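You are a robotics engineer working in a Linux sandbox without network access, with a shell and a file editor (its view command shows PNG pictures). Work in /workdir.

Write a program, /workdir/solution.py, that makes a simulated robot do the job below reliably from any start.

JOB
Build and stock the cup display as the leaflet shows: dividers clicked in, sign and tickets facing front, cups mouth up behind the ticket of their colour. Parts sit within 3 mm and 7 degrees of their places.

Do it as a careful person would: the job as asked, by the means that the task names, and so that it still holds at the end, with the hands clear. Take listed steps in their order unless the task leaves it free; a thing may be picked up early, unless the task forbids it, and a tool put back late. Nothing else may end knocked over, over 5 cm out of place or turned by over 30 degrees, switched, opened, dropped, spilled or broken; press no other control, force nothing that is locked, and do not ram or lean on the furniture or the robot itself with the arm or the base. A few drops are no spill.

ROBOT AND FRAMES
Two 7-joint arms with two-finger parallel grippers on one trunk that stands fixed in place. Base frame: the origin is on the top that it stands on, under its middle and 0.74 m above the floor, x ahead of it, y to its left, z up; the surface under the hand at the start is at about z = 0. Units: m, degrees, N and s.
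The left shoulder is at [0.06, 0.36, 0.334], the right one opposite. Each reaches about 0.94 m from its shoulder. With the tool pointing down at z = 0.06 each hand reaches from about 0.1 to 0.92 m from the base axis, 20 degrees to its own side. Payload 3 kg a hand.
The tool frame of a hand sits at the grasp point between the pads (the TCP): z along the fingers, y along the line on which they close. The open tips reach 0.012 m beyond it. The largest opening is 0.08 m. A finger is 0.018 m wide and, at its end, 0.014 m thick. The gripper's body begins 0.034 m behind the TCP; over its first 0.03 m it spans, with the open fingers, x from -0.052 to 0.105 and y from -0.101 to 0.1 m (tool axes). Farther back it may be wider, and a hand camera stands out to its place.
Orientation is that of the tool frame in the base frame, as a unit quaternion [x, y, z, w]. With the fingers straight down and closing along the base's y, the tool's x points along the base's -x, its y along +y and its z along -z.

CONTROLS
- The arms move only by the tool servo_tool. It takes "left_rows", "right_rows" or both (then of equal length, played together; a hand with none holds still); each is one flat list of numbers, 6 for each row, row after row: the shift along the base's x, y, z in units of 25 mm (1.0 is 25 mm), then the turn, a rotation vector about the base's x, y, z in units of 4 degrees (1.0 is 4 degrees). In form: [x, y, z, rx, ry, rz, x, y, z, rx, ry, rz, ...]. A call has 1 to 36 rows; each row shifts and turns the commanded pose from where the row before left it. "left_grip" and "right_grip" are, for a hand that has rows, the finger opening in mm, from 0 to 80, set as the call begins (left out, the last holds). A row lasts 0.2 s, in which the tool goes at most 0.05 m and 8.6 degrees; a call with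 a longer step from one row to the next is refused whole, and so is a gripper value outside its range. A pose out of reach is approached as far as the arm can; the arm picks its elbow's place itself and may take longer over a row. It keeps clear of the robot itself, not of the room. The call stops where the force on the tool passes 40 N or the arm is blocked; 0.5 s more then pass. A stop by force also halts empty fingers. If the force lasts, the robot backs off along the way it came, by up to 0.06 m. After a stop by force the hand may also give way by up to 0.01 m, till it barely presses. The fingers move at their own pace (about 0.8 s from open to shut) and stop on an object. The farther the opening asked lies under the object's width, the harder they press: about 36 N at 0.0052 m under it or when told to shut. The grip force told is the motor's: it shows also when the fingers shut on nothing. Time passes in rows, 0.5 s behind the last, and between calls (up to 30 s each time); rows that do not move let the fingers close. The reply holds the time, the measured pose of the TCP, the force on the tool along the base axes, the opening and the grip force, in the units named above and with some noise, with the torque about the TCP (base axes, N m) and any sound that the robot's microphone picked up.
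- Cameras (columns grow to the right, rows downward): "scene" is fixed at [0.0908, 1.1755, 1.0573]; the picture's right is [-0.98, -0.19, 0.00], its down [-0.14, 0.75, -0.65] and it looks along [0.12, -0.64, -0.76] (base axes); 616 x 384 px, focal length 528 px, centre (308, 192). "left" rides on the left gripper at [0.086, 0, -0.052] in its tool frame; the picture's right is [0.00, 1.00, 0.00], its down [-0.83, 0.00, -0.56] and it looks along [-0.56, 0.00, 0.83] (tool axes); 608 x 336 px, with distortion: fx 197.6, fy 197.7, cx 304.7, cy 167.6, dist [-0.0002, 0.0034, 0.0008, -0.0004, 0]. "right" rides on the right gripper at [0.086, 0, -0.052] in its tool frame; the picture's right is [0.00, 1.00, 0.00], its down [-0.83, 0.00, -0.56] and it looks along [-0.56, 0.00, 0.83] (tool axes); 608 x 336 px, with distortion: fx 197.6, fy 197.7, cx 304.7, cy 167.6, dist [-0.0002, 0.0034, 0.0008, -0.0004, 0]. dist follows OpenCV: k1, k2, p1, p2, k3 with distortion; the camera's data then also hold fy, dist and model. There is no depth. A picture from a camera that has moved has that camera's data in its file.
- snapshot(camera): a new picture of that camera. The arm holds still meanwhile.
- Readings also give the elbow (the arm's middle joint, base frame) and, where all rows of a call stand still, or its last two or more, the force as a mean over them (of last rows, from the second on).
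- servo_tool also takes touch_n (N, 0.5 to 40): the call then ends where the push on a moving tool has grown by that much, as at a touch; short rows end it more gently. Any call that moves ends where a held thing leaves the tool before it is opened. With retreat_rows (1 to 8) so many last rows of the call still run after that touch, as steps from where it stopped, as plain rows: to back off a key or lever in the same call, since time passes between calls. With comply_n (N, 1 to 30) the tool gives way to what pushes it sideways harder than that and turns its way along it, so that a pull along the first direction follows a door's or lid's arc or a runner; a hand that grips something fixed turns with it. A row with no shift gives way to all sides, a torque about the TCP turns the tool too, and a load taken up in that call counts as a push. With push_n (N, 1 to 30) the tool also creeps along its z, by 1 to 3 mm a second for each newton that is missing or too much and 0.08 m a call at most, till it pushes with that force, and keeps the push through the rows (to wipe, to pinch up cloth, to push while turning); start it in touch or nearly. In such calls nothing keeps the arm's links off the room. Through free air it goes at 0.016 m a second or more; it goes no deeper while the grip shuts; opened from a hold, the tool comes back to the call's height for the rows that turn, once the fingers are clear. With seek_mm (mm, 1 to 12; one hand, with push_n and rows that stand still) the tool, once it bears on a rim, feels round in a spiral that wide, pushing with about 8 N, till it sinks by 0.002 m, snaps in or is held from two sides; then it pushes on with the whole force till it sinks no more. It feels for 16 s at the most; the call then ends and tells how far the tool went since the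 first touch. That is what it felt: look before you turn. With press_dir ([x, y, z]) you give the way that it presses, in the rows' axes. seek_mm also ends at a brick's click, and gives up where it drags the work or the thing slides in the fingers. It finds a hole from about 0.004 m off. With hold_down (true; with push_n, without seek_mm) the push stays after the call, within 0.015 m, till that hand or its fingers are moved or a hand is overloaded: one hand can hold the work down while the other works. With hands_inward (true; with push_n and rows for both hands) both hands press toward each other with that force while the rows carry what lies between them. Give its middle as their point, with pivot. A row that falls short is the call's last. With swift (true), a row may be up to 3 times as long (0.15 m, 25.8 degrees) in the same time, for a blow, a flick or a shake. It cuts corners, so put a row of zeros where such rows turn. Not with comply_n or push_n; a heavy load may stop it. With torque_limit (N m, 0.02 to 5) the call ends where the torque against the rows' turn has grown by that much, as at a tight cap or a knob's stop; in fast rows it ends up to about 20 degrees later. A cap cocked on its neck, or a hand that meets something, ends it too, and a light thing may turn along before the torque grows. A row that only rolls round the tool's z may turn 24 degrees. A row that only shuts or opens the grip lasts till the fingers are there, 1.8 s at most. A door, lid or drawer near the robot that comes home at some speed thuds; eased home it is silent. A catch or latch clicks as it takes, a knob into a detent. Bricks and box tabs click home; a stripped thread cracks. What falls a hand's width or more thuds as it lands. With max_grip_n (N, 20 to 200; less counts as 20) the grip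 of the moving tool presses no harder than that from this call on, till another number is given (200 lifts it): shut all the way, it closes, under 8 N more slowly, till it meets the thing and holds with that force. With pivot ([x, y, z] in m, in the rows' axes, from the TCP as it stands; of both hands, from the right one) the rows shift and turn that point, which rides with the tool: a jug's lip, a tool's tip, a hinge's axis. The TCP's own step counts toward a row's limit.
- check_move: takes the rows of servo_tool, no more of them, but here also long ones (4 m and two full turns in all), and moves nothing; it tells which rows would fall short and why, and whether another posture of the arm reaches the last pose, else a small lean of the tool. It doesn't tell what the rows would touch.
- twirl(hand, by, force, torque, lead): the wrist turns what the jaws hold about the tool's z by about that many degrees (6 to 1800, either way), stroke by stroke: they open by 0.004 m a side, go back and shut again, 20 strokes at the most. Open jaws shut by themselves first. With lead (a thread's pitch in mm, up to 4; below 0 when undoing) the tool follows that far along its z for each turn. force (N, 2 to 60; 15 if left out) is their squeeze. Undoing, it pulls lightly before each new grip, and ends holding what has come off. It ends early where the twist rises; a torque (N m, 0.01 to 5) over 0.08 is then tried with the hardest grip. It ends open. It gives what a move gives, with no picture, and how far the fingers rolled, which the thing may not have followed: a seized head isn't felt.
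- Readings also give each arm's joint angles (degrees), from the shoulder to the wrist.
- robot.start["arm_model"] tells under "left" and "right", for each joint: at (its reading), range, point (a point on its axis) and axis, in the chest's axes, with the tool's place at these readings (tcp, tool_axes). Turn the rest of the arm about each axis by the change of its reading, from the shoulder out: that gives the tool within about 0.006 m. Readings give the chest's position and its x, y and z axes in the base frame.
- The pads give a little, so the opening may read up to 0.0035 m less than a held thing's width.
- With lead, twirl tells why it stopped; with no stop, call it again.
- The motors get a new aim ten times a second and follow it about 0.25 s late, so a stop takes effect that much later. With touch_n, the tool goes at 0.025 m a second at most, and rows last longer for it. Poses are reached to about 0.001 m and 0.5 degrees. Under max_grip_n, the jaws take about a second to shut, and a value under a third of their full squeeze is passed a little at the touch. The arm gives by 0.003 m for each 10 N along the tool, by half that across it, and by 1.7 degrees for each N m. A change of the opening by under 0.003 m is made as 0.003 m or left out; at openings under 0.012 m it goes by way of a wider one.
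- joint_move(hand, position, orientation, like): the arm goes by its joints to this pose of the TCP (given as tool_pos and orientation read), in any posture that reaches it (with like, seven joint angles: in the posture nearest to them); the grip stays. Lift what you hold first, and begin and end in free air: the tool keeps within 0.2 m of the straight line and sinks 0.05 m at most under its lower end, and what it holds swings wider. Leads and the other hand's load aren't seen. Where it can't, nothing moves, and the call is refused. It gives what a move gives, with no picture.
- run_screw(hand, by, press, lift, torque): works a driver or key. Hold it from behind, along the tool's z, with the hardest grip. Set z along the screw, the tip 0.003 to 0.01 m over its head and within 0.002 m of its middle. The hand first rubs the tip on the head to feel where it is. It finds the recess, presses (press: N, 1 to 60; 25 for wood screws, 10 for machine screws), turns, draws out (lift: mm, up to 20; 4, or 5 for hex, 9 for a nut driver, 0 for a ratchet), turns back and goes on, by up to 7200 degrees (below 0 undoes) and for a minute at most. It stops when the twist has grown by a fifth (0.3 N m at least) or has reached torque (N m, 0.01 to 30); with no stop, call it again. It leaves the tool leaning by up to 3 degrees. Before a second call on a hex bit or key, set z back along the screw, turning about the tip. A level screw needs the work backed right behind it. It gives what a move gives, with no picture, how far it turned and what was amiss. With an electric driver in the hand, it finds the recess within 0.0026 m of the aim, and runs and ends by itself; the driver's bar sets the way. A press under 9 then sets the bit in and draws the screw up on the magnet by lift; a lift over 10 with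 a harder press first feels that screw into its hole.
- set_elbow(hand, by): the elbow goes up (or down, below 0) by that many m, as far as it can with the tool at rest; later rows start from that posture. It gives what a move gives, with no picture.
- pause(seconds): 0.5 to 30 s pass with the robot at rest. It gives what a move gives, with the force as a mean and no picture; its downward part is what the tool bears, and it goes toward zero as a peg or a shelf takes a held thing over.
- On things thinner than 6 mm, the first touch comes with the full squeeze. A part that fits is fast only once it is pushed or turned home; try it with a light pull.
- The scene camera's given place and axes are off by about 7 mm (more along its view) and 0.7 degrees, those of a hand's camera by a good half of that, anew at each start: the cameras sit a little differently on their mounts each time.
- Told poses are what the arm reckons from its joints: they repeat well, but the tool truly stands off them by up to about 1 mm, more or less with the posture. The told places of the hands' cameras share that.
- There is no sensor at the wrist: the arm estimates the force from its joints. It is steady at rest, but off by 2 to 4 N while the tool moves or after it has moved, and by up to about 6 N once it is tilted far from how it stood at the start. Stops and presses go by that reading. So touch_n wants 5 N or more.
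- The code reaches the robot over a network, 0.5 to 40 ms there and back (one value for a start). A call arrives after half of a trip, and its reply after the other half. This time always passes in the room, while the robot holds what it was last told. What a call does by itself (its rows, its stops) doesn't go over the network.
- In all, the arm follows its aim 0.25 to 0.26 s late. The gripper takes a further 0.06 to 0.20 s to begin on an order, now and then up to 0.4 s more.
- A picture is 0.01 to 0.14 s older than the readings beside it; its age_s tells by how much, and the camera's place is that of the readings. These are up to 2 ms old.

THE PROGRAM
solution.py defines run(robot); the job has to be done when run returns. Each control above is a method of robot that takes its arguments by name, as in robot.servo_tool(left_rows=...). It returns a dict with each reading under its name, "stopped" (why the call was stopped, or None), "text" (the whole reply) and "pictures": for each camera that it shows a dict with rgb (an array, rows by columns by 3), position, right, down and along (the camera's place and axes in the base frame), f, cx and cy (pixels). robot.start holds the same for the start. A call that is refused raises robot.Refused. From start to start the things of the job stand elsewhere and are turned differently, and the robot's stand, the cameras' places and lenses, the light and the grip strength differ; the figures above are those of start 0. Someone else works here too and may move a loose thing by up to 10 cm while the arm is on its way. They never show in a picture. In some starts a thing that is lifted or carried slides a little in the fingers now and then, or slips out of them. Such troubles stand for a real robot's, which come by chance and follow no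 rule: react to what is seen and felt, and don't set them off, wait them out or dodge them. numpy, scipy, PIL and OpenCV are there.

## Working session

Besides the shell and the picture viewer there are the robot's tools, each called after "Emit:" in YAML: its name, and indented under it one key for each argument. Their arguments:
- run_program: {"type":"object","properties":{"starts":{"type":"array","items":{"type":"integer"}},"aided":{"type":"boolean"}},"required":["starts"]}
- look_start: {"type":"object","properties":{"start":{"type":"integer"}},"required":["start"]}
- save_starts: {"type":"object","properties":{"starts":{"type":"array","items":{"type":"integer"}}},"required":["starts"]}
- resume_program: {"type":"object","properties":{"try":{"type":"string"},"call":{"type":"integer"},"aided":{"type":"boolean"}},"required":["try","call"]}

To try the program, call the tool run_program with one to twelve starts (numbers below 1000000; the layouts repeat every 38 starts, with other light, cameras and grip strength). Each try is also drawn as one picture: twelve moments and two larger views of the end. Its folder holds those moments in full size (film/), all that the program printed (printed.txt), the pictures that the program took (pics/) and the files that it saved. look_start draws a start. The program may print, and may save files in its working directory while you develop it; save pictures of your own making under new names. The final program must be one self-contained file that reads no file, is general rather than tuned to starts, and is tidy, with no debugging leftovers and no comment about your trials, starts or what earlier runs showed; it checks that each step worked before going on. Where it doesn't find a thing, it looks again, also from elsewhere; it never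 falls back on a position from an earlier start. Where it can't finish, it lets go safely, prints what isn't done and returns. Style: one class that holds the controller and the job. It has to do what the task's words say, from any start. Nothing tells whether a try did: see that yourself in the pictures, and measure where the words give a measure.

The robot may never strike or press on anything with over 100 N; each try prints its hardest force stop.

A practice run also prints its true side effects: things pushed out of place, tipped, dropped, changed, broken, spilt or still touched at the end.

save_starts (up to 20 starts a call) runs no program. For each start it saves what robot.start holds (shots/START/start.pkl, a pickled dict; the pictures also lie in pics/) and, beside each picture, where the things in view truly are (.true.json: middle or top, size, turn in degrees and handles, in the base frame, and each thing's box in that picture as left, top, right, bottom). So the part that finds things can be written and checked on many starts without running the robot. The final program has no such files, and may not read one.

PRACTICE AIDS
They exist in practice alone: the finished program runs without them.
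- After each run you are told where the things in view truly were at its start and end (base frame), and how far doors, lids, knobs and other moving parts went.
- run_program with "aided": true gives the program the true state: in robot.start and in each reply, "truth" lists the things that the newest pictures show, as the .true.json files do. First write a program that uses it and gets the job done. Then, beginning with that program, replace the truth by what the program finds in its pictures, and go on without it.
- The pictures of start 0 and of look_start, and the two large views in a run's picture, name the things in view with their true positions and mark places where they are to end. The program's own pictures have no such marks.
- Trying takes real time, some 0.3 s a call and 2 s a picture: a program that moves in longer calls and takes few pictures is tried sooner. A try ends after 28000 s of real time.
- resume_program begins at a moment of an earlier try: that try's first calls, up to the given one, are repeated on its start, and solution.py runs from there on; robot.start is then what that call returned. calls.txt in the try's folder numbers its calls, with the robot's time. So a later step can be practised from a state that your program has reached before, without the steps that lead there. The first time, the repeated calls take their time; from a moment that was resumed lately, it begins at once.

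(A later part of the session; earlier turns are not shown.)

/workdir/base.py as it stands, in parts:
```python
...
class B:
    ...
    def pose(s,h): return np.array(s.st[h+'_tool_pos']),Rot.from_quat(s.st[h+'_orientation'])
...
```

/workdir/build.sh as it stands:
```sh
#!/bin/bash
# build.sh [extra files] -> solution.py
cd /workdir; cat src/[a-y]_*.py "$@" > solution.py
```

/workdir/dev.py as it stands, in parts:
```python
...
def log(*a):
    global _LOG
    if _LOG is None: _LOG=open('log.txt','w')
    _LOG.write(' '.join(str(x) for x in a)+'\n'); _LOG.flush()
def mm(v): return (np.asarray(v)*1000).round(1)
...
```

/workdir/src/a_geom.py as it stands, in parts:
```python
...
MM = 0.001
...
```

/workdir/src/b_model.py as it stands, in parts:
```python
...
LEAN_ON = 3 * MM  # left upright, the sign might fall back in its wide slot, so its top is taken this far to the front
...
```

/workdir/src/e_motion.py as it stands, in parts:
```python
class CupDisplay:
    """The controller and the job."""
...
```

```bash
cd /workdir && cat src/h_insert.py && cat z_run.py && diff tmp/src_064 src | head -150
```

```text
    # ------------------------------------------------------------ taking and leaving

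    def grip(self, hand, item, hold):
        """Shuts the fingers on a part. False if they do not meet it."""
        before = self.opening(hand)
        self.set_opening(hand, hold.shut, max_grip_n=hold.force)
        self.load[hand] = SimpleNamespace(item=item, hold=hold, pose=inverse(hold.pose))
        if not self.holds(hand):
            self.load[hand] = None
            self.set_opening(hand, before)
        return bool(self.load[hand])

    def holds(self, hand):
        hold = self.load[hand].hold
        if hold.shut:
            return self.now[f"{hand}_grasp_force"] > 0.6
        return max(hold.width - 12 * MM, hold.width / 2) < self.opening(hand) < hold.width + 2.5 * MM

    def check_load(self, hand):
        if self.load[hand] and not self.holds(hand):
            load, item, self.load[hand] = self.load[hand], self.load[hand].item, None
            self.at_work = (self.tool(hand) @ load.pose)[:2, 3]
            self.leads += [(item.kind, self.at_work), (item.kind, item.pose[:2, 3])]
            self.things, self.lost = [other for other in self.things if other is not item], [item]
            raise RuntimeError(f"a {item.kind} slipped out of the {hand} hand")

    def rise(self, hand, height):
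        self.servo(hand, shift(z=min(height, 0.02)) @ self.aim[hand], pace=5 * MM)
        if height > 0.02:
            self.servo(hand, shift(z=height - 0.02) @ self.aim[hand])

    def reach_down(self, hand, tool, hold):
        """Lowers the open hand round a part. Where the fingers have little room, they feel for the gap."""
        narrow = hold.opening - hold.width < 4 * MM
        for aside in PROBES if narrow else PROBES[:1]:
            goal = tool @ shift(y=aside)
            if not self.servo(hand, shift(z=0.02 if narrow else 0.035) @ goal, touch_n=12):
                return False
            self.servo(hand, goal, touch_n=5 if narrow else 8, pace=3 * MM)
            if norm(self.tool(hand)[:3, 3] - goal[:3, 3]) < 2.5 * MM:
                return True
            if not self.now["stopped"]:
                return False
            self.rise(hand, 4 * MM)
        return False

    def take_hold(self, plan):
        hand, item, hold = plan.hand, plan.item, plan.hold
        self.at_work = item.pose[:2, 3]
        self.park(OTHER[hand])
        self.set_opening(hand, hold.opening)
        self.travel(hand, plan.joints)
        self.look_again(hand, item)
        reached = self.reach_down(hand, item.pose @ hold.pose, hold)
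        if reached and not (upright(item) or hold.shut) and self.feel(hand, shift(z=-6 * MM) @ self.aim[hand]):
            self.rise(hand, 1 * MM)
        if not (reached and self.grip(hand, item, hold)):
            self.rise(hand, LIFT[item.kind])
            raise RuntimeError(f"the {hand} hand missed a {item.kind}")

    def pick(self, plan):
        self.take_hold(plan)
        self.rise(plan.hand, LIFT[plan.item.kind])
        self.check_load(plan.hand)

    def drag(self, plan):
        hand, rack = plan.hand, plan.item.stand
        self.take_hold(plan)
        start = self.tool(hand)[:3, 3]
        self.servo(hand, frame(plan.step) @ self.aim[hand], touch_n=12, pace=4 * MM)
        self.move_stand(rack, frame((self.tool(hand)[:3, 3] - start) * (1, 1, 0)) @ rack.pose)
        self.set_opening(hand, plan.hold.release)
        self.load[hand] = None
        self.rise(hand, LIFT[plan.item.kind])

    def sweep(self, plan):
        hand = plan.hand
        self.at_work = plan.item.pose[:2, 3] + plan.step[:2] / 2
        self.park(OTHER[hand])
        self.set_opening(hand, 0, max_grip_n=200)
        self.travel(hand, plan.joints)
        if self.servo(hand, shift(z=0.025) @ plan.tool, touch_n=8) and self.feel(hand, shift(z=-4 * MM) @ plan.tool):
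            self.servo(hand, frame(plan.step) @ self.aim[hand], pace=4 * MM, push_n=8, press_dir=[0, 0, -1])
        self.rise(hand, LIFT[plan.item.kind])
        self.fumbled = False
        self.recover()

    def hand_over(self, plan):
        giver, taker, second = plan.hand, plan.leave.hand, plan.leave.hold
        self.travel(giver, plan.meeting.give)
        self.check_load(giver)
        self.set_opening(taker, second.opening)
        self.travel(taker, plan.meeting.take)
        tool = self.tool(giver) @ self.load[giver].pose @ second.pose
        for aside in sidesteps(plan.hold, second):
            self.servo(taker, tool @ aside @ shift(z=-0.05), pace=0.01)
            if reached := self.servo(taker, tool @ aside, touch_n=8, pace=5 * MM):
                break
            self.servo(taker, self.aim[taker] @ shift(z=-0.02), pace=0.01)
        taken = reached and self.servo(taker, tool, pace=5 * MM) and self.grip(taker, plan.item, second)
        leaving = giver if taken else taker
        if taken:
            self.set_opening(giver, plan.hold.opening)
            self.load[giver] = None
        self.servo(leaving, self.aim[leaving] @ shift(z=-BACK_OFF), pace=0.01)
        self.park(leaving)
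        self.fumbled = not taken
        if not taken:
            raise RuntimeError(f"the {taker} hand missed the {plan.item.kind} in the other hand")

    def feel(self, hand, goal):
        """Lowers the tool to the goal. True if it bears on something first, which one more short step has to confirm."""
        while not self.servo(hand, goal, touch_n=5, pace=1.2 * MM):
            here = self.tool(hand)
            if not self.now["stopped"]:
                raise RuntimeError(f"the {hand} arm fell short")
            self.servo(hand, shift(z=-2 * MM) @ here, rest=1)
            self.check_load(hand)
            if here[2, 3] - self.tool(hand)[2, 3] < 1 * MM:
                self.servo(hand, here)
                return True
            if self.tool(hand)[2, 3] < goal[2, 3]:
                break
        return False

    def insert(self, hand, end, side):
        """Sets one lower corner into the slot, slides it to the slot's end, levels the part and lowers it."""
        load = self.load[hand]
        kind = load.item.kind
        pitch, beyond = ENTRY_PITCH[kind], RIM_TOUCH[kind]

        def tool_at(along, across, sink, pitch=pitch, wag=0.0):
            return end @ pitched(kind, side, along, across, sink, pitch, wag) @ inverse(load.pose)

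        def felt():
            return slot_offsets(kind, side, inverse(end) @ self.tool(hand) @ load.pose)

        # The part may have slid in the fingers: a touch beyond the slot's end tells how low it hangs.
        if not self.servo(hand, tool_at(beyond, 0, -20 * MM), touch_n=12):
            raise RuntimeError(f"the {kind} met something above its slot")
        if self.feel(hand, tool_at(beyond, 0, 2.5 * MM)):
            load.pose = load.pose @ shift(z=felt()[2])
        entries = [(-3.5 * MM, across) for across in PROBES]
        if kind == "divider":
            entries.insert(1, (-9 * MM, 0))
        for along, across in entries:
            self.servo(hand, tool_at(*felt()[:2], -3 * MM), tool_at(along, across, -3 * MM), pace=3 * MM)
            if not self.feel(hand, tool_at(along, across, 4 * MM)) or felt()[2] > 2 * MM:
                break
        else:
            raise RuntimeError(f"the {kind} did not find its slot")
        sink = min(felt()[2] - 0.5 * MM, 3.5 * MM)
        for _ in range(3):
            unhindered = self.servo(hand, tool_at(beyond + 2.5 * MM, across, sink), touch_n=5, pace=1 * MM)
            if felt()[0] > along + 2 * MM:
                break
        if unhindered and kind != "sign":
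            raise RuntimeError(f"the {kind} did not meet the end of its slot")
        along = felt()[0]
        self.servo(hand, tool_at(along, across, sink, 0), pace=2 * MM)
        if kind == "sign":
            across += LEAN_ON
            self.servo(hand, tool_at(along, across, sink, 0), pace=2 * MM)
        bottom = SLOT_DEPTH - load.hold.drop
        self.feel(hand, tool_at(along - 0.3 * MM, across, bottom + (0 if load.hold.drop else 3 * MM), 0))
        enough = 3 * MM if kind == "divider" else max(bottom - 4 * MM, 5.5 * MM)
        if felt()[2] > enough:
            return
        # The trailing corner hangs on the slot's lip: it is wagged from side to side under a light push.
        along, across, _ = felt()
        for wag in WAGS:
            self.servo(hand, tool_at(along, across, min(felt()[2] + 2.5 * MM, bottom + MM), 0, wag), pace=1.5 * MM, rest=2)
            if felt()[2] > enough + 0.5 * MM:
                self.feel(hand, tool_at(along, across, bottom, 0))
                return
        raise RuntimeError(f"the {kind} jams in its slot")

    def click_in(self, hand, leave):
        """Presses on a divider with one shut finger, ever harder, until it is heard to snap home."""
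        tool = fingertip_on(leave.end, leave.hold)
        self.set_opening(hand, 0, max_grip_n=200)
        self.servo(hand, shift(z=0.012) @ tool, touch_n=12)
        if self.feel(hand, shift(z=-4 * MM) @ tool):
            touching = min(self.tool(hand), tool, key=lambda pose: pose[2, 3])
            for depth in np.arange(4, 17, 1.5) * MM:
                if self.snapped or not self.servo(hand, shift(z=-depth) @ touching, pace=2 * MM, rest=2):
                    break
        self.servo(hand, shift(z=0.05) @ tool, pace=0.01)
        if not self.snapped:
            raise RuntimeError("a divider did not click in")

    def set_down(self, hand, end):
        tool = end @ inverse(self.load[hand].pose)
        if not self.servo(hand, shift(z=0.02) @ tool, touch_n=8, pace=0.01):
            raise RuntimeError("the part met something above its place")
        self.feel(hand, shift(z=-3 * MM) @ tool)

    def put(self, leave):
        hand = leave.hand
        self.travel(hand, leave.joints)
        self.at_work = leave.end[:2, 3]
        self.check_load(hand)
        if leave.side:
            self.insert(hand, leave.end, leave.side)
        else:
            self.set_down(hand, leave.end)
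        self.let_go(leave)

    def let_go(self, leave):
        hand, item = leave.hand, self.load[leave.hand].item
        self.set_opening(hand, leave.opening)
        self.load[hand], item.pose, item.stand = None, leave.end, None
        self.rise(hand, LIFT[item.kind])

    def reseat_sign(self, plan):
        """Eases a sign that leans too far in its slot and sets it down again."""
        hand, tool = plan.hand, plan.leave.end @ shift(y=LEAN_ON) @ plan.hold.pose
        self.take_hold(plan)
        self.servo(hand, shift(z=6 * MM) @ self.aim[hand], shift(z=6 * MM) @ tool, pace=2 * MM)
        self.feel(hand, shift(z=-3 * MM) @ tool)
        self.let_go(plan.leave)

    def put_back(self, hand):
        """Frees a hand that could not finish: the part goes back to where it was, or onto a clear spot."""
        item, hold = self.load[hand].item, self.load[hand].hold
        origin = [] if item.stand else [SimpleNamespace(pose=item.pose, slotted=item.kind == "sign")]
        self.known = {}
        for spot in itertools.chain(origin, self.resting_spots(item)):
            if leave := self.way_to_leave(hand, item, hold, spot):
                return self.put(leave)
        raise RuntimeError(f"there is nowhere to leave the {item.kind}")

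    def carry_out(self, plan):
        item, leave = plan.item, plan.leave
        if item.kind == "sign" and (np.abs(item.pose - leave.end)[:3, 3] < (0.01, 3 * MM, 2 * MM)).all():
            self.reseat_sign(plan)
        else:
            self.pick(plan)
            if plan.meeting:
                self.hand_over(plan)
            self.snapped = False
            self.put(leave)
        final = any(plan.place is place for place in self.places)
        if final and item.kind == "divider" and not self.snapped:
            self.click_in(leave.hand, leave)
        if self.check_placed(leave.hand, item) and final:
            plan.place.item, item.place = item, plan.place


def run(robot):
    CupDisplay(robot).run()
diff tmp/src_064/b_model.py src/b_model.py
34a35
> LEAN_ON = 3 * MM  # left upright, the sign might fall back in its wide slot, so its top is taken this far to the front
diff tmp/src_064/d_sight.py src/d_sight.py
369c369,373
<     """A divider's long edges fit anywhere along its length, so its ends are sought from several places."""
---
>     """A divider's ends are sought from several places. A sign may lean either way, with one end on the rim of its slot."""
>     if guise == "sign":
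>         foot = shift(z=SIZE["sign"][2] / 2)
>         return [pose @ pitched("sign", side, 0, 0, SLOT_DEPTH, pitch) @ inverse(foot) @ turn("x", lean) @ foot
>                 for side, pitch in ((1, 0), (1, 3.4), (-1, 3.4)) for lean in (0, 2, -2, 4.5, -4.5)]
diff tmp/src_064/f_look.py src/f_look.py
209c209
<         guesses, edges = [item.pose], looks(guise_of(item)).edges
---
>         guesses, edges = guesses_near(item.kind, item.pose), looks(guise_of(item)).edges
211,213d210
<         if item.kind == "sign":
<             foot = shift(z=SIZE["sign"][2] / 2)
<             guesses = [item.pose @ inverse(foot) @ turn("x", lean) @ foot for lean in range(-6, 7, 2)]
diff tmp/src_064/h_insert.py src/h_insert.py
163,164c163
<             # Left upright it might fall back in its wide slot, so it is leant on the front lip.
<             across += 3.2 * MM
---
>             across += LEAN_ON
202d200
<         item = self.load[hand].item
209a208,211
>         self.let_go(leave)
> 
>     def let_go(self, leave):
>         hand, item = leave.hand, self.load[leave.hand].item
213a216,223
>     def reseat_sign(self, plan):
>         """Eases a sign that leans too far in its slot and sets it down again."""
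>         hand, tool = plan.hand, plan.leave.end @ shift(y=LEAN_ON) @ plan.hold.pose
>         self.take_hold(plan)
>         self.servo(hand, shift(z=6 * MM) @ self.aim[hand], shift(z=6 * MM) @ tool, pace=2 * MM)
>         self.feel(hand, shift(z=-3 * MM) @ tool)
>         self.let_go(plan.leave)
> 
226,230c236,243
<         self.pick(plan)
<         if plan.meeting:
<             self.hand_over(plan)
<         self.snapped = False
<         self.put(leave)
---
>         if item.kind == "sign" and (np.abs(item.pose - leave.end)[:3, 3] < (0.01, 3 * MM, 2 * MM)).all():
>             self.reseat_sign(plan)
>         else:
>             self.pick(plan)
>             if plan.meeting:
>                 self.hand_over(plan)
>             self.snapped = False
>             self.put(leave)
```

```bash
cd /workdir && cat src/f_look.py; cat sg.py; cat dev.py; cat probe.py
```

```text
    # ------------------------------------------------------------ looking

    def look(self, hand):
        self.servo(hand, rest=1)
        picture = self.robot.snapshot(camera=hand)["pictures"][hand]
        return view_of(hand, picture, self.tool(hand), self.mounts[hand], self.opening(hand), self.on_tool(hand))

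    def look_from(self, poses, hands=HANDS, enough=np.inf):
        """Pictures from those of the tool poses that an empty hand reaches, the nearer hand first."""
        views = []
        for pose in poses:
            for hand in sorted(hands, key=lambda hand: pose[1, 3] * MIRROR[hand][1]):
                if len(views) < enough and not self.load[hand] and self.go_to(hand, pose):
                    self.set_opening(hand, 0.08)
                    views.append(self.look(hand))
                    break
        return views

    def look_over_bench(self, azimuth=0):
        spots = [(0.49, y) for y in (0.1, 0.3, 0.5, 0.7)] + [(0.3, y) for y in (0.7, 0.5, 0.3, 0.1, -0.1, -0.3, -0.5)]
        spots += [(0.49, y) for y in (-0.5, -0.3, -0.1)]
        return self.look_from([looking_at(x, y, azimuth) for x, y in spots])

    def look_round(self, x, y):
        poses = [looking_at(x + dx, y + dy, azimuth, 12, 0.36) for azimuth in (0, 60, -60)
                 for dx, dy in ((0, 0.09), (0, -0.09), (0.1, 0))]
        return self.look_from(poses, enough=3)

    def look_closely(self, x, y):
        return self.look_from([looking_at(x, y, azimuth, 32, 0.22) for azimuth in (90, -90, 0, 45, -45, 135, -135)], enough=3)

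    def find_tray(self, views):
        """Adds close views of what looks most like the tray and calibrates the cameras on it. Its pose, if it is the tray."""
        def align():
            for hand in {view.hand for view in views}:
                align_by_pads([view for view in views if view.hand == hand])

        align()
        model = looks("tray")
        for _, pose in candidates(views, model.sought, *BENCH, model.yaws, 1):
            for hand in HANDS[::-1]:
                poses = [looking_at(*pose[:2, 3], azimuth, lean, distance)
                         for lean, distance in ((20, 0.3), (35, 0.33)) for azimuth in (90, -90, 0, 45, -45, 120)]
                views += self.look_from(poses, [hand], enough=3)
            align()
            mounts, pose = calibrated(views, pose)
            if all(support([view for view in views if view.hand == hand], model.edges, pose)[0] > 0.5 for hand in HANDS):
                self.mounts = mounts
                return pose
        return None

    def survey(self):
        """Finds the tray, how the cameras sit, the parts, and what else the arms must keep off."""
        views = []
        for azimuth in (0, 45, -45):
            views += self.look_over_bench(azimuth)
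            if (pose := self.find_tray(views)) is not None:
                break
        else:
            raise RuntimeError("the tray is nowhere to be seen")
        self.tray, self.at_work = thing("tray", pose), pose[:2, 3]
        self.things, self.places = [self.tray], places_in(pose)
        self.take_stock(views, *BENCH)
        if self.missing():
            views += self.look_over_bench(30)
            self.take_stock(views, *BENCH)
        self.fixtures = [TABLE, *WALLS, *self.obstacles(views)]

    def obstacles(self, views):
        """The leaflets on their stands and the tall things of other jobs."""
        feet = []
        for fit in sightings(views, "leaflet", (self.tray.pose[0, 3] + 0.15, BENCH[0][1]), BENCH[1], 12):
            if all(norm(fit.pose[:3, 3] - foot[:3, 3]) > 0.4 for foot in feet):
                feet.append(fit.pose)
        found = [leaflet_solid(foot) for foot in feet] or NOT_YET_SEEN[1:]
        columns = columns_over(views, *BENCH)
        known = found + [row for item in self.things for row in solids_of(item)]
        strange = solid_gaps(columns * (1, 1, 0) + (0, 0, 0.01), 0.0, known) > 0.022
        return found + [post(x, y, 0, height + 0.015, 0.012) for x, y, height in columns[strange]]

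    # ------------------------------------------------------------ keeping track of the parts

    def missing(self):
        return [kind for kind, count in KIT.items() if sum(item.kind == kind for item in self.things) < count]

    def take_stock(self, views, low, high, upset=False):
        """Replaces what is known of the loose things between two corners of the table by what the views show."""
        def stays(item):
            x, y = (item.stand or item).pose[:2, 3]
            inside = low[0] < x < high[0] and low[1] < y < high[1]
            return item.place or item.inspected or item.kind in ("tray", "holder") or not inside

        doubtful = [item for item in self.things if not stays(item)] + self.lost
        self.things, self.lost = [item for item in self.things if stays(item)], []
        for item in doubtful:
            if item.kind in KIT and not item.stand:
                fit = measured(views, guise_of(item), item.pose)
                if fit.share > 0.55 and item.pose[2, 2] > 0.998:
                    item.pose = fit.pose
                    self.things.append(item)
                else:
                    self.leads.append((item.kind, item.pose[:2, 3]))
        if not any(item is self.rack for item in self.things):
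            for fit in sightings(views, "rack", low, high, 2)[:1]:
                self.read_rack(views, fit.pose)
        for kind in ("sign", "cup", "divider"):
            guises = [kind, *lying_guises(kind)] if kind in self.missing() else []
            fits = [fit for guise in guises for fit in sightings(views, guise, low, high, 3 * KIT[kind])]
            for fit in sorted(fits, key=lambda fit: -fit.merit):
                item = thing(kind, fit.pose)
                if kind in self.missing() and self.unclaimed(fit.pose, (kind, "tray")):
                    if upset and (kind == "divider" or not upright(item)):
                        self.inspect(kind, fit.pose[:2, 3])
                    else:
                        self.note(views, item)

    def unclaimed(self, pose, kinds):
        """Whether no known thing of these kinds stands where a part is sighted."""
        others = [row for item in self.things if item.kind in kinds for row in solids_of(item)]
        return solid_gaps(np.array([[*pose[:2, 3], 8 * MM]]), 0.0, [WALLS[0], *others])[0] > 4 * MM

    def note(self, views, item):
        """Adds a sighted part to the known things, the right way round."""
        if item.kind == "cup":
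            item.colour = colour_of(views, item.pose)
        if item.kind == "ticket":
            item.pose = label_out(views, item.pose)
        if item.kind == "divider" and upright(item) and item.pose[0, 0] < 0:
            item.pose = measured(views, "divider", item.pose @ turn("z", 180)).pose
        if item.kind == "divider" and not upright(item):
            item.pose = nose_found(views, item.pose)
        if item.kind == "sign" and self.unclaimed(item.pose, ["tray"]):
            foot = apply(item.pose, (0, 0, -SIZE["sign"][2] / 2))
            self.things = [other for other in self.things if other.kind != "holder"]
            self.things.append(thing("holder", planar(*foot[:2], yaw_of(item.pose))))
        if item.kind != "cup" or item.colour:
            self.things.append(item)

    def wanted(self, kind):
        """A part of this kind that is not among the known things."""
        had = [item.colour for item in self.things if item.kind == kind]
        return thing(kind, np.eye(4), next(colour for colour in LANES if colour not in had) if kind == "ticket" else None)

    def inspect(self, kind, spot):
        """Looks closely at what may be a missing part. True if it is one, however it has come to rest."""
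        item, views = self.wanted(kind), self.look_closely(*spot) or self.look_round(*spot)
        for fit in fallen_sightings(views, guise_of(item), spot, 0.035):
            if fit.merit > 0.5 and self.unclaimed(fit.pose, KIT):
                item.pose, item.inspected = fit.pose, True
                self.note(views, item)
                return kind != "cup" or bool(item.colour)
        return False

    def search_fallen(self, kind, spot):
        """Looks for a missing part round a spot: from afar, then closely at what may be it."""
        tried = []
        for fit in fallen_sightings(self.look_round(*spot), guise_of(self.wanted(kind)), spot, 0.14):
            where = fit.pose[:2, 3]
            if len(tried) < 4 and self.unclaimed(fit.pose, KIT) and all(norm(where - other) > 0.03 for other in tried):
                tried.append(where)
                if self.inspect(kind, where):
                    return

    def follow_tray(self, views):
        """Notes where the tray is now, with all that is in it, if it has been pushed."""
        here, edges = self.tray.pose, looks("tray").edges
        for fit in sightings(views, "tray", here[:2, 3] - 0.12, here[:2, 3] + 0.12, 1):
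            if fit.evidence > 1.15 * support(views, edges, here)[1]:
                change = measured(self.look_closely(*fit.pose[:2, 3]) + views, "tray", fit.pose).pose @ inverse(here)
                for each in (self.tray, *self.places, *(place.item for place in self.places if place.item)):
                    each.pose = change @ each.pose

    def read_rack(self, views, pose):
        """Notes the rack and the cards in it. The tickets' prices face away from the stops."""
        def tickets(pose):
            shares = [{colour: measured(views, f"{colour} ticket", pose @ slot, (2, 1.5)).share for colour in LANES}
                      for slot in RACK_SLOTS["ticket"]]
            return [(max(share, key=share.get), pose @ slot)
                    for slot, share in zip(RACK_SLOTS["ticket"], shares) if max(share.values()) > 0.4]

        pose = max(pose, pose @ turn("z", 180), key=lambda pose: len(tickets(pose)))
        home = self.rack.home if self.rack and norm(self.rack.home[:3, 3] - pose[:3, 3]) < 0.05 else pose
        self.rack = thing("rack", pose)
        self.rack.home = home
        self.things += [self.rack, *(thing("ticket", slot, colour, self.rack) for colour, slot in tickets(pose))]
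        stops = sorted((measured(views, "stop", pose @ slot, (1.5,)).share, index) for index, slot in enumerate(RACK_SLOTS["stop"]))
        for share, index in stops[::-1]:
            if share > 0.3 and "stop" in self.missing():
                self.things.append(thing("stop", pose @ RACK_SLOTS["stop"][index], stand=self.rack))

    def look_again(self, hand, item):
        """Measures a part anew from just above it, with the camera of the hand that is to take it."""
        views = [self.look(hand)]
        whole = item.stand or item
        edges = np.vstack([moved(looks(guise_of(other)).edges, inverse(whole.pose) @ other.pose)
                           for other in self.things if other is whole or other.stand is whole])
        fit = best_fit(views, edges, [whole.pose], freedom_of(guise_of(whole), whole.pose), (6, 4, 3, 2, 1.5))
        just_seen, self.just_looked = self.just_looked, False
        if fit.share > 0.35:
            self.move_stand(whole, fit.pose)
        elif not just_seen:
            raise RuntimeError(f"a {item.kind} does not show where it was")

    def check_placed(self, hand, item):
        """Whether a part that was just let go stands where it should. The depth felt in its slot vouches for a clear one."""
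        if item.kind in ("divider", "stop"):
            return True
        guesses, edges = guesses_near(item.kind, item.pose), looks(guise_of(item)).edges
        freedom = np.eye(6)[:, (0, 1, 4)] * (1, 1, 30) if item.kind == "ticket" else freedom_of(item.kind, item.pose)
        for thorough in (item.kind == "sign", True):
            views = self.look_round(*item.pose[:2, 3]) if thorough else [self.look(hand)]
            fit = best_fit(views, edges, guesses, freedom, (5, 3, 2, 1.5))
            if fit.share > 0.35:
                break
        else:
            raise RuntimeError(f"a {item.kind} is not where it was let go")
        off, askew = step_between(item.pose, fit.pose)
        true = norm(off) < TOLERANCE[item.kind] and norm(askew) < 5
        if item.kind != "ticket" or not true:
            item.pose = fit.pose
        return true

    def review_cups(self, limit):
        """Looks over the display and takes the cups that no longer stand true off the list of what is done."""
        views, displaced = self.look_round(*self.tray.pose[:2, 3]), False
        for place in self.places:
            if views and place.kind == "cup" and (item := place.item):
                fit = measured(views, "cup", item.pose, (5, 3, 2, 1.5))
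                if fit.share < 0.35 or norm(fit.pose[:3, 3] - place.pose[:3, 3]) > limit:
                    item.pose, item.place, place.item, displaced = fit.pose, None, None, True
        return displaced
# forced sign drops
LIMIT=900; DROPS=[1]
def say_truth(s,tag,h=None):
    s.look(h or 'left'); t=[t for t in s.truth if t.kind=='sign']
    log('    T',tag,*([mm(t[0].pose[:3,3]),t[0].raw] if t else ['unseen']),'tool',mm(s.tool(h or 'left')[:3,3]),mm(s.opening(h or 'left')))
_pick=CupDisplay.pick
def pick(s,p):
    if p.item.kind=='sign' and DROPS and upright(p.item):
        DROPS.pop(); h=p.hand; s.take_hold(p); s.rise(h,RNG.uniform(.06,.08))
        s.servo(h,shift(RNG.uniform(-.01,.01),RNG.uniform(-.01,.01))@s.aim[h]); L=s.load[h]; log('   SLIP',mm((s.tool(h)@L.pose)[:3,3]))
        _servo(s,h,rest=3,opening=L.hold.width+4*MM); _servo(s,h,rest=5,opening=L.hold.width+10*MM)
        L.hold=copy.copy(L.hold); L.hold.width=.2; s.check_load(h)
    _pick(s,p)
CupDisplay.pick=pick
_grip=CupDisplay.grip
def grip(s,h,item,hold):
    if not upright(item): say_truth(s,'before grip',h)
    r=_grip(s,h,item,hold)
    if not upright(item): say_truth(s,f'grip {r} expect {mm((s.tool(h)@inverse(hold.pose))[:3,3])}',h)
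    return r
CupDisplay.grip=grip
_note=CupDisplay.note
def note(s,v,item):
    _note(s,v,item)
    if item.kind=='sign': log('    noted',mm(item.pose[:3,3]),'up',item.pose[:3,2].round(2),'face',item.pose[:3,1].round(2))
CupDisplay.note=note
_step=CupDisplay.do_step
def do_step(s,kind):
    if kind=='sign': _step(s,kind)
    elif kind=='divider' and CLEAR_UP: _step(s,kind)
CupDisplay.do_step=do_step
CupDisplay.review_cups=lambda s,l:False
CLEAR_UP=True
_run=run
def run(robot):
    global RNG
    RNG=np.random.default_rng(int(abs(robot.start['left_tool_pos'][1])*1e4)+int(robot.start['pictures']['left']['f']*100)); _run(robot)
_ds=CupDisplay.do_step
def do_step(s,kind):
    global ATTEMPTS
    ATTEMPTS=3 if kind=='sign' else 8
    if kind=='sign':
        import pickle; pickle.dump(dict(things=s.things,places=s.places,fixtures=s.fixtures,mounts=s.mounts,tray=s.tray,rack=s.rack),open('state.pkl','wb')); log('STATE at',s.now['time_s'])
    _ds(s,kind)
CupDisplay.do_step=do_step
_rc=CupDisplay.recover
def recover(s):
    _rc(s); import pickle; pickle.dump(dict(things=s.things,places=s.places,fixtures=s.fixtures,mounts=s.mounts,tray=s.tray,rack=s.rack),open(f"state_{s.now['time_s']:.0f}.pkl",'wb')); log('STATE at',s.now['time_s'])
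CupDisplay.recover=recover


# ======== development only
import time as _time, pickle as _pickle, traceback as _tb
np.set_printoptions(suppress=True,linewidth=200)
_LOG=None
def log(*a):
    global _LOG
    if _LOG is None: _LOG=open('log.txt','w')
    _LOG.write(' '.join(str(x) for x in a)+'\n'); _LOG.flush()
def mm(v): return (np.asarray(v)*1000).round(1)
def extra(s): return [l[:90] for l in s.now['text'].split('\n') if not l.startswith(('left_','right_','time_s','chest','left joints','right joints','stop'))]
def show(s,h,tag=''):
    d,r=step_between(s.aim[h],s.tool(h))
    log(tag,h[0],mm(s.tool(h)[:3,3]),'e',mm(d),r.round(1),'F',np.round(s.now[h+'_ft_force']).astype(int),'w',mm(s.opening(h)),(s.now['stopped'] or '')[:110],extra(s) or '')
def truth_of(reply):
    T=reply.get('truth',[]); return T['things'] if isinstance(T,dict) else T
def truth_things(T):
    out=[]
    for t in T:
        n=t['name'];c=t['centre'];col=next((k for k in LANES if k in n),None); it=None
        if 'divider' in n: it=thing('divider',planar(c[0],c[1],t['yaw']+90,c[2])@turn('x',t['tilt']*(t['tilt']>45)))
        elif 'front stop' in n: it=thing('stop',planar(c[0],c[1],t['yaw']+180,c[2]))
        elif 'price ticket' in n: it=thing('ticket',planar(c[0],c[1],t['yaw']+180,c[2]),col)
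        elif n=='header sign': it=thing('sign',planar(c[0],c[1],t['yaw']+180,c[2]))
        elif n.startswith('small') and n.endswith('cup'): it=thing('cup',planar(c[0],c[1],0,c[2]),col)
        if it: it.raw=(t['yaw'],t['tilt']); out.append(it)
    return out
def hdesc(h):
    h=SimpleNamespace(**vars(h))
    z=h.pose[:3,2]
    return f"w{h.width*1000:.0f} lean{np.degrees(np.arccos(min(1,-z[2]))):.0f} at{mm(h.pose[:3,3]).astype(int).tolist()} op{h.opening*1000:.0f}".replace(', ',',')
def desc(p):
    if not p: return None
    return f"{p.item.kind} {p.item.colour or ''} {mm(p.item.pose[:2,3])} {p.hand[0]} {hdesc(p.hold)}"+(f" -> {hdesc(p.leave.hold)}" if p.meeting else '')+f" to {mm(p.leave.end[:2,3])} side{p.leave.side} c{p.cost:.1f}"
def camera_pose(position,azimuth,lean):
    return frame(position)@turn('z',azimuth)@turn('y',34-lean)@DOWN@shift(*-CAMERA[:3,3])
def trace():
    "log every low servo call"
    old=CupDisplay.servo
    def servo(s,hand,*poses,**k):
        r=old(s,hand,*poses,**k); c=getattr(s,'ctx',None)
        if c:
            end,side=c; L=s.load[hand]; P=inverse(end)@s.tool(hand)@L.pose
            log('   ',mm(slot_offsets(L.item.kind,side,P)),'rot',Rotation.from_matrix(P[:3,:3]).as_rotvec(degrees=True).round(1),'F',(end[:3,:3].T@s.now[hand+'_ft_force']).round().astype(int),'w',mm(s.opening(hand)),'seek' if 'seek_mm' in k else '',(s.now['stopped'] or '')[29:60],[e for e in extra(s) if 'heard' in e] or '')
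        elif s.now['stopped'] or extra(s): show(s,hand,'  !')
        return r
    CupDisplay.servo=servo
    ins=CupDisplay.insert
    def insert(s,hand,end,side):
        s.ctx=(end,side)
        try: return ins(s,hand,end,side)
        finally: s.ctx=None
    CupDisplay.insert=insert
    co=CupDisplay.carry_out
    def carry_out(s,p):
        log(f"[{s.now['time_s']:.0f}s {_time.time()-T0:.0f}r]",desc(p)); return co(s,p)
    CupDisplay.carry_out=carry_out
T0=_time.time()
def complete(things):
    "fill in the rack, the holder and cards missing from the truth"
    t=next((t for t in things if t.kind=='ticket'),None)
    if t is None: return things
    R=t.pose@shift(-{'green':1,'red':0,'yellow':-1}[t.colour]*.068,-.024); R[2,3]=0
    new=[thing('ticket',R@shift(k*.068,.024,.023),c) for c,k in (('green',1),('red',0),('yellow',-1))]+[thing('stop',R@shift(k*.068,-.024,.03)) for k in (1,0,-1)]
    keep=[]
    for t in things+new:
        if not any(o.kind==t.kind and norm(o.pose[:3,3]-t.pose[:3,3])<.006 for o in keep): keep.append(t)
    keep.append(thing('rack',R))
    for t in keep:
        if t.kind in('stop','ticket') and np.abs(apply(inverse(R),t.pose[:3,3])[:2]).tolist()<[.08,.03] and abs(apply(inverse(R),t.pose[:3,3])[1])<.03: t.stand=keep[-1]
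    for t in things:
        if t.kind=='sign': H=t.pose.copy(); H[2,3]=0; keep.append(thing('holder',H)); break
    return keep
SEEN={}; LIMIT=2500
_look=CupDisplay.look
def look(s,h):
    class R:
        def __getattr__(_,n): return getattr(robot,n)
        def snapshot(_,camera):
            r=robot.snapshot(camera=camera); LAST['keys']=list(r); s.truth=truth_things(truth_of(r))
            for t in truth_of(r): SEEN[(t['name'],tuple(t['centre']))]=t
            return r
    robot,s.robot=s.robot,R()
    try: v=_look(s,h)
    finally: s.robot=robot
    META.append(dict(h=h,opening=v.opening,pose=v.pose.tolist(),tool=v.tool.tolist(),tag=getattr(s,'tag',''),load=s.load[h] and (s.load[h].item.kind,s.load[h].item.colour,s.load[h].pose.tolist()),
                     things=[(t.kind,t.colour,t.pose.tolist(),bool(t.place)) for t in s.things],truth=[(t.kind,t.colour,t.pose.tolist(),t.raw) for t in s.truth]))
    return v
META=[]; LAST={}
def print(*a):
    LAST['said']=a[0]; log('SAY',*a)
def dump():
    import json; json.dump(META,open('meta.json','w'))
def nearest(seen,item,pos):
    c=[t for t in seen if t.kind==item.kind and t.colour==item.colour]
    return min(c,key=lambda t:norm(t.pose[:3,3]-pos),default=None)
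def err(seen,item,P=None):
    P=item.pose if P is None else P; t=nearest(seen,item,P[:3,3])
    if not t or norm(t.pose[:3,3]-P[:3,3])>.03: return None,'?'
    d=P[:3,:3].T@(t.pose[:3,3]-P[:3,3]); return norm(d),f"{mm(d).tolist()} y{(yaw_of(t.pose)-yaw_of(P)+90)%180-90 if item.kind!='cup' else 0:.0f} t{t.raw[1]}".replace(', ',',')
def wrap(name,after,before=None):
    old=getattr(CupDisplay,name)
    def f(s,*a,**k):
        s.tag=name; b=before and before(s,*a); r=old(s,*a,**k); s.result,s.before=r,b; after(s,*a); return r
    setattr(CupDisplay,name,f)
_support=support
def support(*a):
    LAST['share']=r=_support(*a); return r
def after_survey(s):
    T=truth_things(SEEN.values()); E=[err(T,t) for t in s.things if t.kind in KIT]
    log('SURVEY tray',mm(s.tray.pose[:2,3]),'%.2f'%yaw_of(s.tray.pose),'missing',s.missing(),'maxerr',mm(max([e for e,_ in E if e is not None] or [0])),'unmatched',sum(e is None for e,_ in E),'fixtures',len(s.fixtures),'lying',sum(t.kind=='divider' and not upright(t) for t in s.things),f"{s.now['time_s']:.0f}s {_time.time()-T0:.0f}r")
def after_again(s,h,item): log('  seen',item.kind,err(s.truth,item)[1],'share %.2f'%LAST['share'][0])
def after_placed(s,h,item):
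    if item.kind in('divider','stop'): s.look(h)
    e,t=err(s.truth,item,s.before); log('  placed',item.kind,t,'fit',mm((inverse(s.before)@item.pose)[:3,3]),'share %.2f'%LAST['share'][0],s.result,'BAD' if e and e>.0027 else ''); dump()
CupDisplay.look=look
wrap('survey',after_survey); wrap('look_again',after_again); wrap('check_placed',after_placed,lambda s,h,item:item.pose)
_rec=CupDisplay.recover
def recover(s):
    log(f"  RECOVER {s.now['time_s']:.0f}s",LAST.get('said'),(s.now['stopped'] or '')[:90],[(h[0],mm(s.tool(h)[:3,3]),mm(s.opening(h))) for h in HANDS if s.tool(h)[2,3]<.4]); s.tag='recover'; SEEN.clear(); old=list(s.things)
    try: _rec(s)
    finally: dump()
    for t in truth_things(SEEN.values()):
        e=min((norm(o.pose[:3,3]-t.pose[:3,3]) for o in old if o.kind==t.kind),default=1)
        if e>.004: log('    truth',t.kind,t.colour,mm(t.pose[:3,3]),t.raw,'off',mm(e),'now',mm(min((norm(o.pose[:3,3]-t.pose[:3,3]) for o in s.things if o.kind==t.kind),default=1)))
    log('    missing',s.missing())
CupDisplay.recover=recover
def after_review(s,*a):
    T=truth_things(SEEN.values()); log('REVIEW',[(p.kind[0],err(T,p.item,p.pose)[1]) for p in s.places if p.item and (err(T,p.item,p.pose)[0] or 0)>.002],'open',len(s.open_places('cup')),'seen',sum(err(T,p.item,p.pose)[0] is not None for p in s.places if p.item)); dump()
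wrap("review_cups",after_review,lambda s,*a:SEEN.clear())
_feel=CupDisplay.feel
def feel(s,h,goal):
    c,s.ctx=getattr(s,'ctx',None),None; s.quiet=[]
    try: r=_feel(s,h,goal)
    finally: q,s.quiet,s.ctx=s.quiet,None,c
    if c:
        end,side=c; L=s.load[h]; log('    feel',r,mm(slot_offsets(L.item.kind,side,inverse(end)@s.tool(h)@L.pose)),q)
    else: log('    feel',r,'left',mm(s.tool(h)[2,3]-goal[2,3]),q)
    return r
CupDisplay.feel=feel
_servo=CupDisplay.servo
def servo(s,h,*poses,**k):
    z=s.tool(h)[2,3]; sn=s.snapped; r=_servo(s,h,*poses,**k); heard=[e for e in extra(s) if 'heard' in e]
    if getattr(s,'quiet',None) is not None:
        if k.get('rest'): s.quiet.append((float(mm(z-s.tool(h)[2,3])),round(s.now[h+'_ft_force'][2])))
        if heard: s.quiet.append(heard)
    elif getattr(s,'tag','')=='click_in' and k.get('rest')==2: log('    press',mm(s.tool(h)[2,3]),np.round(s.now[h+'_ft_force']).astype(int),heard or '')
    elif getattr(s,'ctx',None) and k.get('touch_n')==5:
        end,side=s.ctx; L=s.load[h]; log('    along',r,mm(slot_offsets(L.item.kind,side,inverse(end)@s.tool(h)@L.pose)))
    elif s.now['stopped'] or extra(s) or 'push_n' in k: show(s,h,'  !')
    return r
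CupDisplay.servo=servo
_insert=CupDisplay.insert
def insert(s,hand,end,side):
    s.ctx=(end,side); p=s.load[hand].pose; L=s.load[hand]
    try: return _insert(s,hand,end,side)
    finally:
        s.ctx=None; d=(inverse(p)@L.pose)[2,3]
        if abs(d)>.002: log('    SLID',mm(d))
CupDisplay.insert=insert
wrap('click_in',lambda *a:None)
_co=CupDisplay.carry_out
def carry_out(s,p):
    if s.now['time_s']>LIMIT: raise SystemExit(LAST['keys'])
    log(f"[{s.now['time_s']:.0f}s {_time.time()-T0:.0f}r]",desc(p)); return _co(s,p)
CupDisplay.carry_out=carry_out
_sweep=CupDisplay.sweep
def sweep(s,p):
    log(f"[{s.now['time_s']:.0f}s {_time.time()-T0:.0f}r] SWEEP",p.item.kind,mm(p.item.pose[:3,3]),p.item.pose[:3,2].round(2),p.hand,mm(p.step)); return _sweep(s,p)
CupDisplay.sweep=sweep
_ft=CupDisplay.follow_tray
def follow_tray(s,v):
    p=s.tray.pose; _ft(s,v)
    if s.tray.pose is not p: log('    TRAY',mm(p[:2,3]),'->',mm(s.tray.pose[:2,3]),'%.1f'%yaw_of(s.tray.pose))
CupDisplay.follow_tray=follow_tray
def run(robot):
    s=CupDisplay(robot); LAST['s']=s
    try:
        s.run()
    except BaseException: log('CRASH',_tb.format_exc()[-700:])
    dump(); log('end',s.now['time_s'],round(_time.time()-T0),'placed',sum(bool(p.item) for p in s.places))
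_fs=fallen_sightings
def fallen_sightings(views,name,spot,radius):
    r=_fs(views,name,spot,radius)
    log('     ','far' if radius>.1 else 'close',name,len(views),mm(spot).round(),[(mm(f.pose[:3,3]).round().astype(int).tolist(),int(np.degrees(np.arccos(np.clip(f.pose[2,2],-1,1)))),round(float(f.merit),2)) for f in r[:1]])
    for m in META[-len(views):] if views else []: m['fall']=(name,list(spot),radius,len(META)); m['raw']=list(SEEN.values())
    return r
```

```bash
cd /workdir && grep -n "TOLERANCE\|LEAN_ON" src/* && cat > sg6.py <<'EOF'
# reseat test: the sign alone, first left leaning the wrong way
LIMIT=900
_step=CupDisplay.do_step
def do_step(s,kind):
    if kind=='sign': _step(s,kind)
CupDisplay.do_step=do_step
CupDisplay.review_cups=lambda s,l:False
_cp=CupDisplay.check_placed
N=[0]; GOOD=LEAN_ON; LEAN_ON=-3*MM
def check_placed(s,h,item):
    global LEAN_ON
    r=_cp(s,h,item); N[0]+=1; LEAN_ON=GOOD
    log('   CHECK',N[0],r,mm(item.pose[:3,3]))
    return r and N[0]>1
CupDisplay.check_placed=check_placed
_rs=CupDisplay.reseat_sign
def reseat_sign(s,p):
    log('   RESEAT'); _rs(s,p)
CupDisplay.reseat_sign=reseat_sign
EOF
./build.sh dev.py probe.py sg6.py && python -c "import solution"
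```

```text
src/b_model.py:35:LEAN_ON = 3 * MM  # left upright, the sign might fall back in its wide slot, so its top is taken this far to the front
src/b_model.py:41:TOLERANCE = {"cup": 1.8 * MM, "ticket": 5 * MM, "sign": 2.6 * MM}
src/f_look.py:219:        true = norm(off) < TOLERANCE[item.kind] and norm(askew) < 5
src/h_insert.py:163:            across += LEAN_ON
src/h_insert.py:218:        hand, tool = plan.hand, plan.leave.end @ shift(y=LEAN_ON) @ plan.hold.pose
```

Emit:
run_program:
  starts: [170,171,172,173]
  aided: true

```text
start 170: the program ran to its end; ended at 213 s after 156 calls; force stops 0; side effects: none; picture: runs/069_start170/film.png
truly, at the start (base frame, m): front stop middle [0.136, 0.144, 0.03], turned -74.0 degrees; red price ticket middle [0.108, 0.066, 0.023], turned -74.0 degrees; small red cup middle [0.35, 0.061, 0.03], turned -93.0 degrees; small red cup middle [0.45, -0.069, 0.03], turned -90.0 degrees; front stop middle [0.154, 0.079, 0.03], turned -74.0 degrees; yellow price ticket middle [0.126, 0.0, 0.023], turned -74.0 degrees; small yellow cup middle [0.26, -0.047, 0.03], turned -103.0 degrees; small yellow cup middle [0.463, 0.196, 0.03], turned 100.0 degrees; front stop middle [0.172, 0.013, 0.03], turned -74.0 degrees; green price ticket middle [0.089, 0.131, 0.023], turned -74.0 degrees; small green cup middle [0.35, 0.148, 0.03], turned -40.0 degrees; small green cup middle [0.492, 0.037, 0.03], turned -50.0 degrees; header sign middle [0.501, 0.466, 0.08], turned -93.0 degrees; lane divider middle [0.261, 0.502, 0.023], turned -74.0 degrees; lane divider middle [0.349, 0.553, 0.023], turned -87.0 degrees; lane divider middle [0.408, 0.657, 0.023], turned -109.0 degrees
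truly, at the end (base frame, m): front stop middle [0.136, 0.144, 0.03], turned -74.0 degrees; red price ticket middle [0.108, 0.066, 0.023], turned -74.0 degrees; small red cup middle [0.35, 0.061, 0.03], turned -93.0 degrees; small red cup middle [0.45, -0.069, 0.03], turned -90.0 degrees; front stop middle [0.154, 0.079, 0.03], turned -74.0 degrees; yellow price ticket middle [0.126, 0.0, 0.023], turned -74.0 degrees; small yellow cup middle [0.26, -0.047, 0.03], turned -103.0 degrees; small yellow cup middle [0.463, 0.196, 0.03], turned 100.0 degrees; front stop middle [0.172, 0.013, 0.03], turned -74.0 degrees; green price ticket middle [0.089, 0.131, 0.023], turned -74.0 degrees; small green cup middle [0.35, 0.148, 0.03], turned -40.0 degrees; small green cup middle [0.492, 0.037, 0.03], turned -50.0 degrees; header sign middle [0.381, 0.331, 0.081], turned -90.0 degrees; lane divider middle [0.261, 0.502, 0.023], turned -74.0 degrees; lane divider middle [0.349, 0.553, 0.023], turned -87.0 degrees; lane divider middle [0.408, 0.657, 0.023], turned -109.0 degrees

start 171: the program ran to its end; ended at 294 s after 222 calls; force stops 0; side effects: none; picture: runs/069_start171/film.png
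truly, at the start (base frame, m): front stop middle [0.248, -0.078, 0.03], turned -118.0 degrees; red price ticket middle [0.174, -0.116, 0.023], turned -118.0 degrees; small red cup middle [0.356, -0.142, 0.03], turned -94.0 degrees; small red cup middle [0.451, -0.233, 0.03], turned -133.0 degrees; front stop middle [0.216, -0.138, 0.03], turned -118.0 degrees; yellow price ticket middle [0.142, -0.176, 0.023], turned -118.0 degrees; small yellow cup middle [0.354, -0.232, 0.03], turned -74.0 degrees; small yellow cup middle [0.448, 0.009, 0.03], turned -95.0 degrees; front stop middle [0.185, -0.198, 0.03], turned -118.0 degrees; green price ticket middle [0.206, -0.056, 0.023], turned -118.0 degrees; small green cup middle [0.35, -0.052, 0.03], turned -40.0 degrees; small green cup middle [0.448, -0.112, 0.03], turned -84.0 degrees; header sign middle [0.442, 0.426, 0.08], turned -81.0 degrees; lane divider middle [0.221, 0.325, 0.004], turned 87.0 degrees; lane divider middle [0.268, 0.372, 0.023], turned -91.0 degrees; lane divider middle [0.256, 0.416, 0.023], turned -95.0 degrees
truly, at the end (base frame, m): front stop middle [0.248, -0.078, 0.03], turned -118.0 degrees; red price ticket middle [0.174, -0.116, 0.023], turned -118.0 degrees; small red cup middle [0.356, -0.142, 0.03], turned -94.0 degrees; small red cup middle [0.451, -0.233, 0.03], turned -133.0 degrees; front stop middle [0.216, -0.138, 0.03], turned -118.0 degrees; yellow price ticket middle [0.142, -0.176, 0.023], turned -118.0 degrees; small yellow cup middle [0.354, -0.232, 0.03], turned -74.0 degrees; small yellow cup middle [0.448, 0.009, 0.03], turned -95.0 degrees; front stop middle [0.185, -0.198, 0.03], turned -118.0 degrees; green price ticket middle [0.206, -0.056, 0.023], turned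 -118.0 degrees; small green cup middle [0.35, -0.052, 0.03], turned -40.0 degrees; small green cup middle [0.448, -0.112, 0.03], turned -84.0 degrees; header sign middle [0.381, 0.131, 0.081], turned -90.0 degrees; lane divider middle [0.221, 0.325, 0.004], turned 87.0 degrees; lane divider middle [0.268, 0.372, 0.023], turned -91.0 degrees; lane divider middle [0.256, 0.416, 0.023], turned -95.0 degrees

start 172: the program ran to its end; ended at 219 s after 158 calls; force stops 0; side effects: none; picture: runs/069_start172/film.png
truly, at the start (base frame, m): front stop middle [0.249, 0.074, 0.03], turned -125.0 degrees; red price ticket middle [0.171, 0.046, 0.023], turned -125.0 degrees; small red cup middle [0.356, 0.058, 0.03], turned -88.0 degrees; small red cup middle [0.537, 0.019, 0.03], turned -103.0 degrees; front stop middle [0.21, 0.019, 0.03], turned -125.0 degrees; yellow price ticket middle [0.132, -0.009, 0.023], turned -125.0 degrees; small yellow cup middle [0.354, -0.04, 0.03], turned -81.0 degrees; small yellow cup middle [0.449, 0.17, 0.03], turned -85.0 degrees; front stop middle [0.171, -0.037, 0.03], turned -125.0 degrees; green price ticket middle [0.21, 0.102, 0.023], turned -125.0 degrees; small green cup middle [0.35, 0.148, 0.03], turned -40.0 degrees; small green cup middle [0.56, 0.127, 0.03], turned -56.0 degrees; header sign middle [0.448, 0.555, 0.08], turned -93.0 degrees; lane divider middle [0.218, 0.5, 0.023], turned -80.0 degrees; lane divider middle [0.241, 0.555, 0.023], turned -99.0 degrees; lane divider middle [0.259, 0.619, 0.023], turned -90.0 degrees
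truly, at the end (base frame, m): front stop middle [0.249, 0.074, 0.03], turned -125.0 degrees; small red cup middle [0.356, 0.058, 0.03], turned -88.0 degrees; small red cup middle [0.537, 0.019, 0.03], turned -103.0 degrees; small yellow cup middle [0.354, -0.04, 0.03], turned -81.0 degrees; small yellow cup middle [0.449, 0.17, 0.03], turned -85.0 degrees; small green cup middle [0.35, 0.148, 0.03], turned -40.0 degrees; small green cup middle [0.56, 0.127, 0.03], turned -56.0 degrees; header sign middle [0.381, 0.33, 0.081], turned -90.0 degrees; lane divider middle [0.218, 0.5, 0.023], turned -80.0 degrees; lane divider middle [0.241, 0.555, 0.023], turned -99.0 degrees; lane divider middle [0.259, 0.619, 0.023], turned -90.0 degrees; lane divider middle [0.307, 0.701, 0.023], turned -61.0 degrees

start 173: the program ran to its end; ended at 213 s after 155 calls; force stops 0; side effects: none; picture: runs/069_start173/film.png
truly, at the start (base frame, m): front stop middle [0.211, 0.003, 0.03], turned -108.0 degrees; red price ticket middle [0.144, -0.046, 0.023], turned -108.0 degrees; small red cup middle [0.35, -0.04, 0.03], turned -90.0 degrees; small red cup middle [0.551, -0.081, 0.03], turned -83.0 degrees; front stop middle [0.19, -0.061, 0.03], turned -108.0 degrees; yellow price ticket middle [0.123, -0.111, 0.023], turned -108.0 degrees; small yellow cup middle [0.305, -0.116, 0.03], turned -95.0 degrees; small yellow cup middle [0.444, 0.119, 0.03], turned -85.0 degrees; front stop middle [0.168, -0.126, 0.03], turned -108.0 degrees; green price ticket middle [0.166, 0.018, 0.023], turned -108.0 degrees; small green cup middle [0.35, 0.048, 0.03], turned -40.0 degrees; small green cup middle [0.444, -0.057, 0.03], turned -91.0 degrees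; header sign middle [0.431, 0.539, 0.08], turned -107.0 degrees; lane divider middle [0.264, 0.404, 0.023], turned -109.0 degrees; lane divider middle [0.214, 0.455, 0.023], turned -89.0 degrees; lane divider middle [0.278, 0.509, 0.023], turned -92.0 degrees
truly, at the end (base frame, m): front stop middle [0.211, 0.003, 0.03], turned -108.0 degrees; red price ticket middle [0.144, -0.046, 0.023], turned -108.0 degrees; small red cup middle [0.35, -0.04, 0.03], turned -90.0 degrees; small red cup middle [0.551, -0.081, 0.03], turned -83.0 degrees; front stop middle [0.19, -0.061, 0.03], turned -108.0 degrees; yellow price ticket middle [0.123, -0.111, 0.023], turned -108.0 degrees; small yellow cup middle [0.305, -0.116, 0.03], turned -95.0 degrees; small yellow cup middle [0.444, 0.119, 0.03], turned -85.0 degrees; front stop middle [0.168, -0.126, 0.03], turned -108.0 degrees; green price ticket middle [0.166, 0.018, 0.023], turned -108.0 degrees; small green cup middle [0.35, 0.048, 0.03], turned -40.0 degrees; small green cup middle [0.444, -0.057, 0.03], turned -91.0 degrees; header sign middle [0.382, 0.23, 0.081], turned -90.0 degrees; lane divider middle [0.264, 0.404, 0.023], turned -109.0 degrees; lane divider middle [0.214, 0.455, 0.023], turned -89.0 degrees; lane divider middle [0.278, 0.509, 0.023], turned -92.0 degrees
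```

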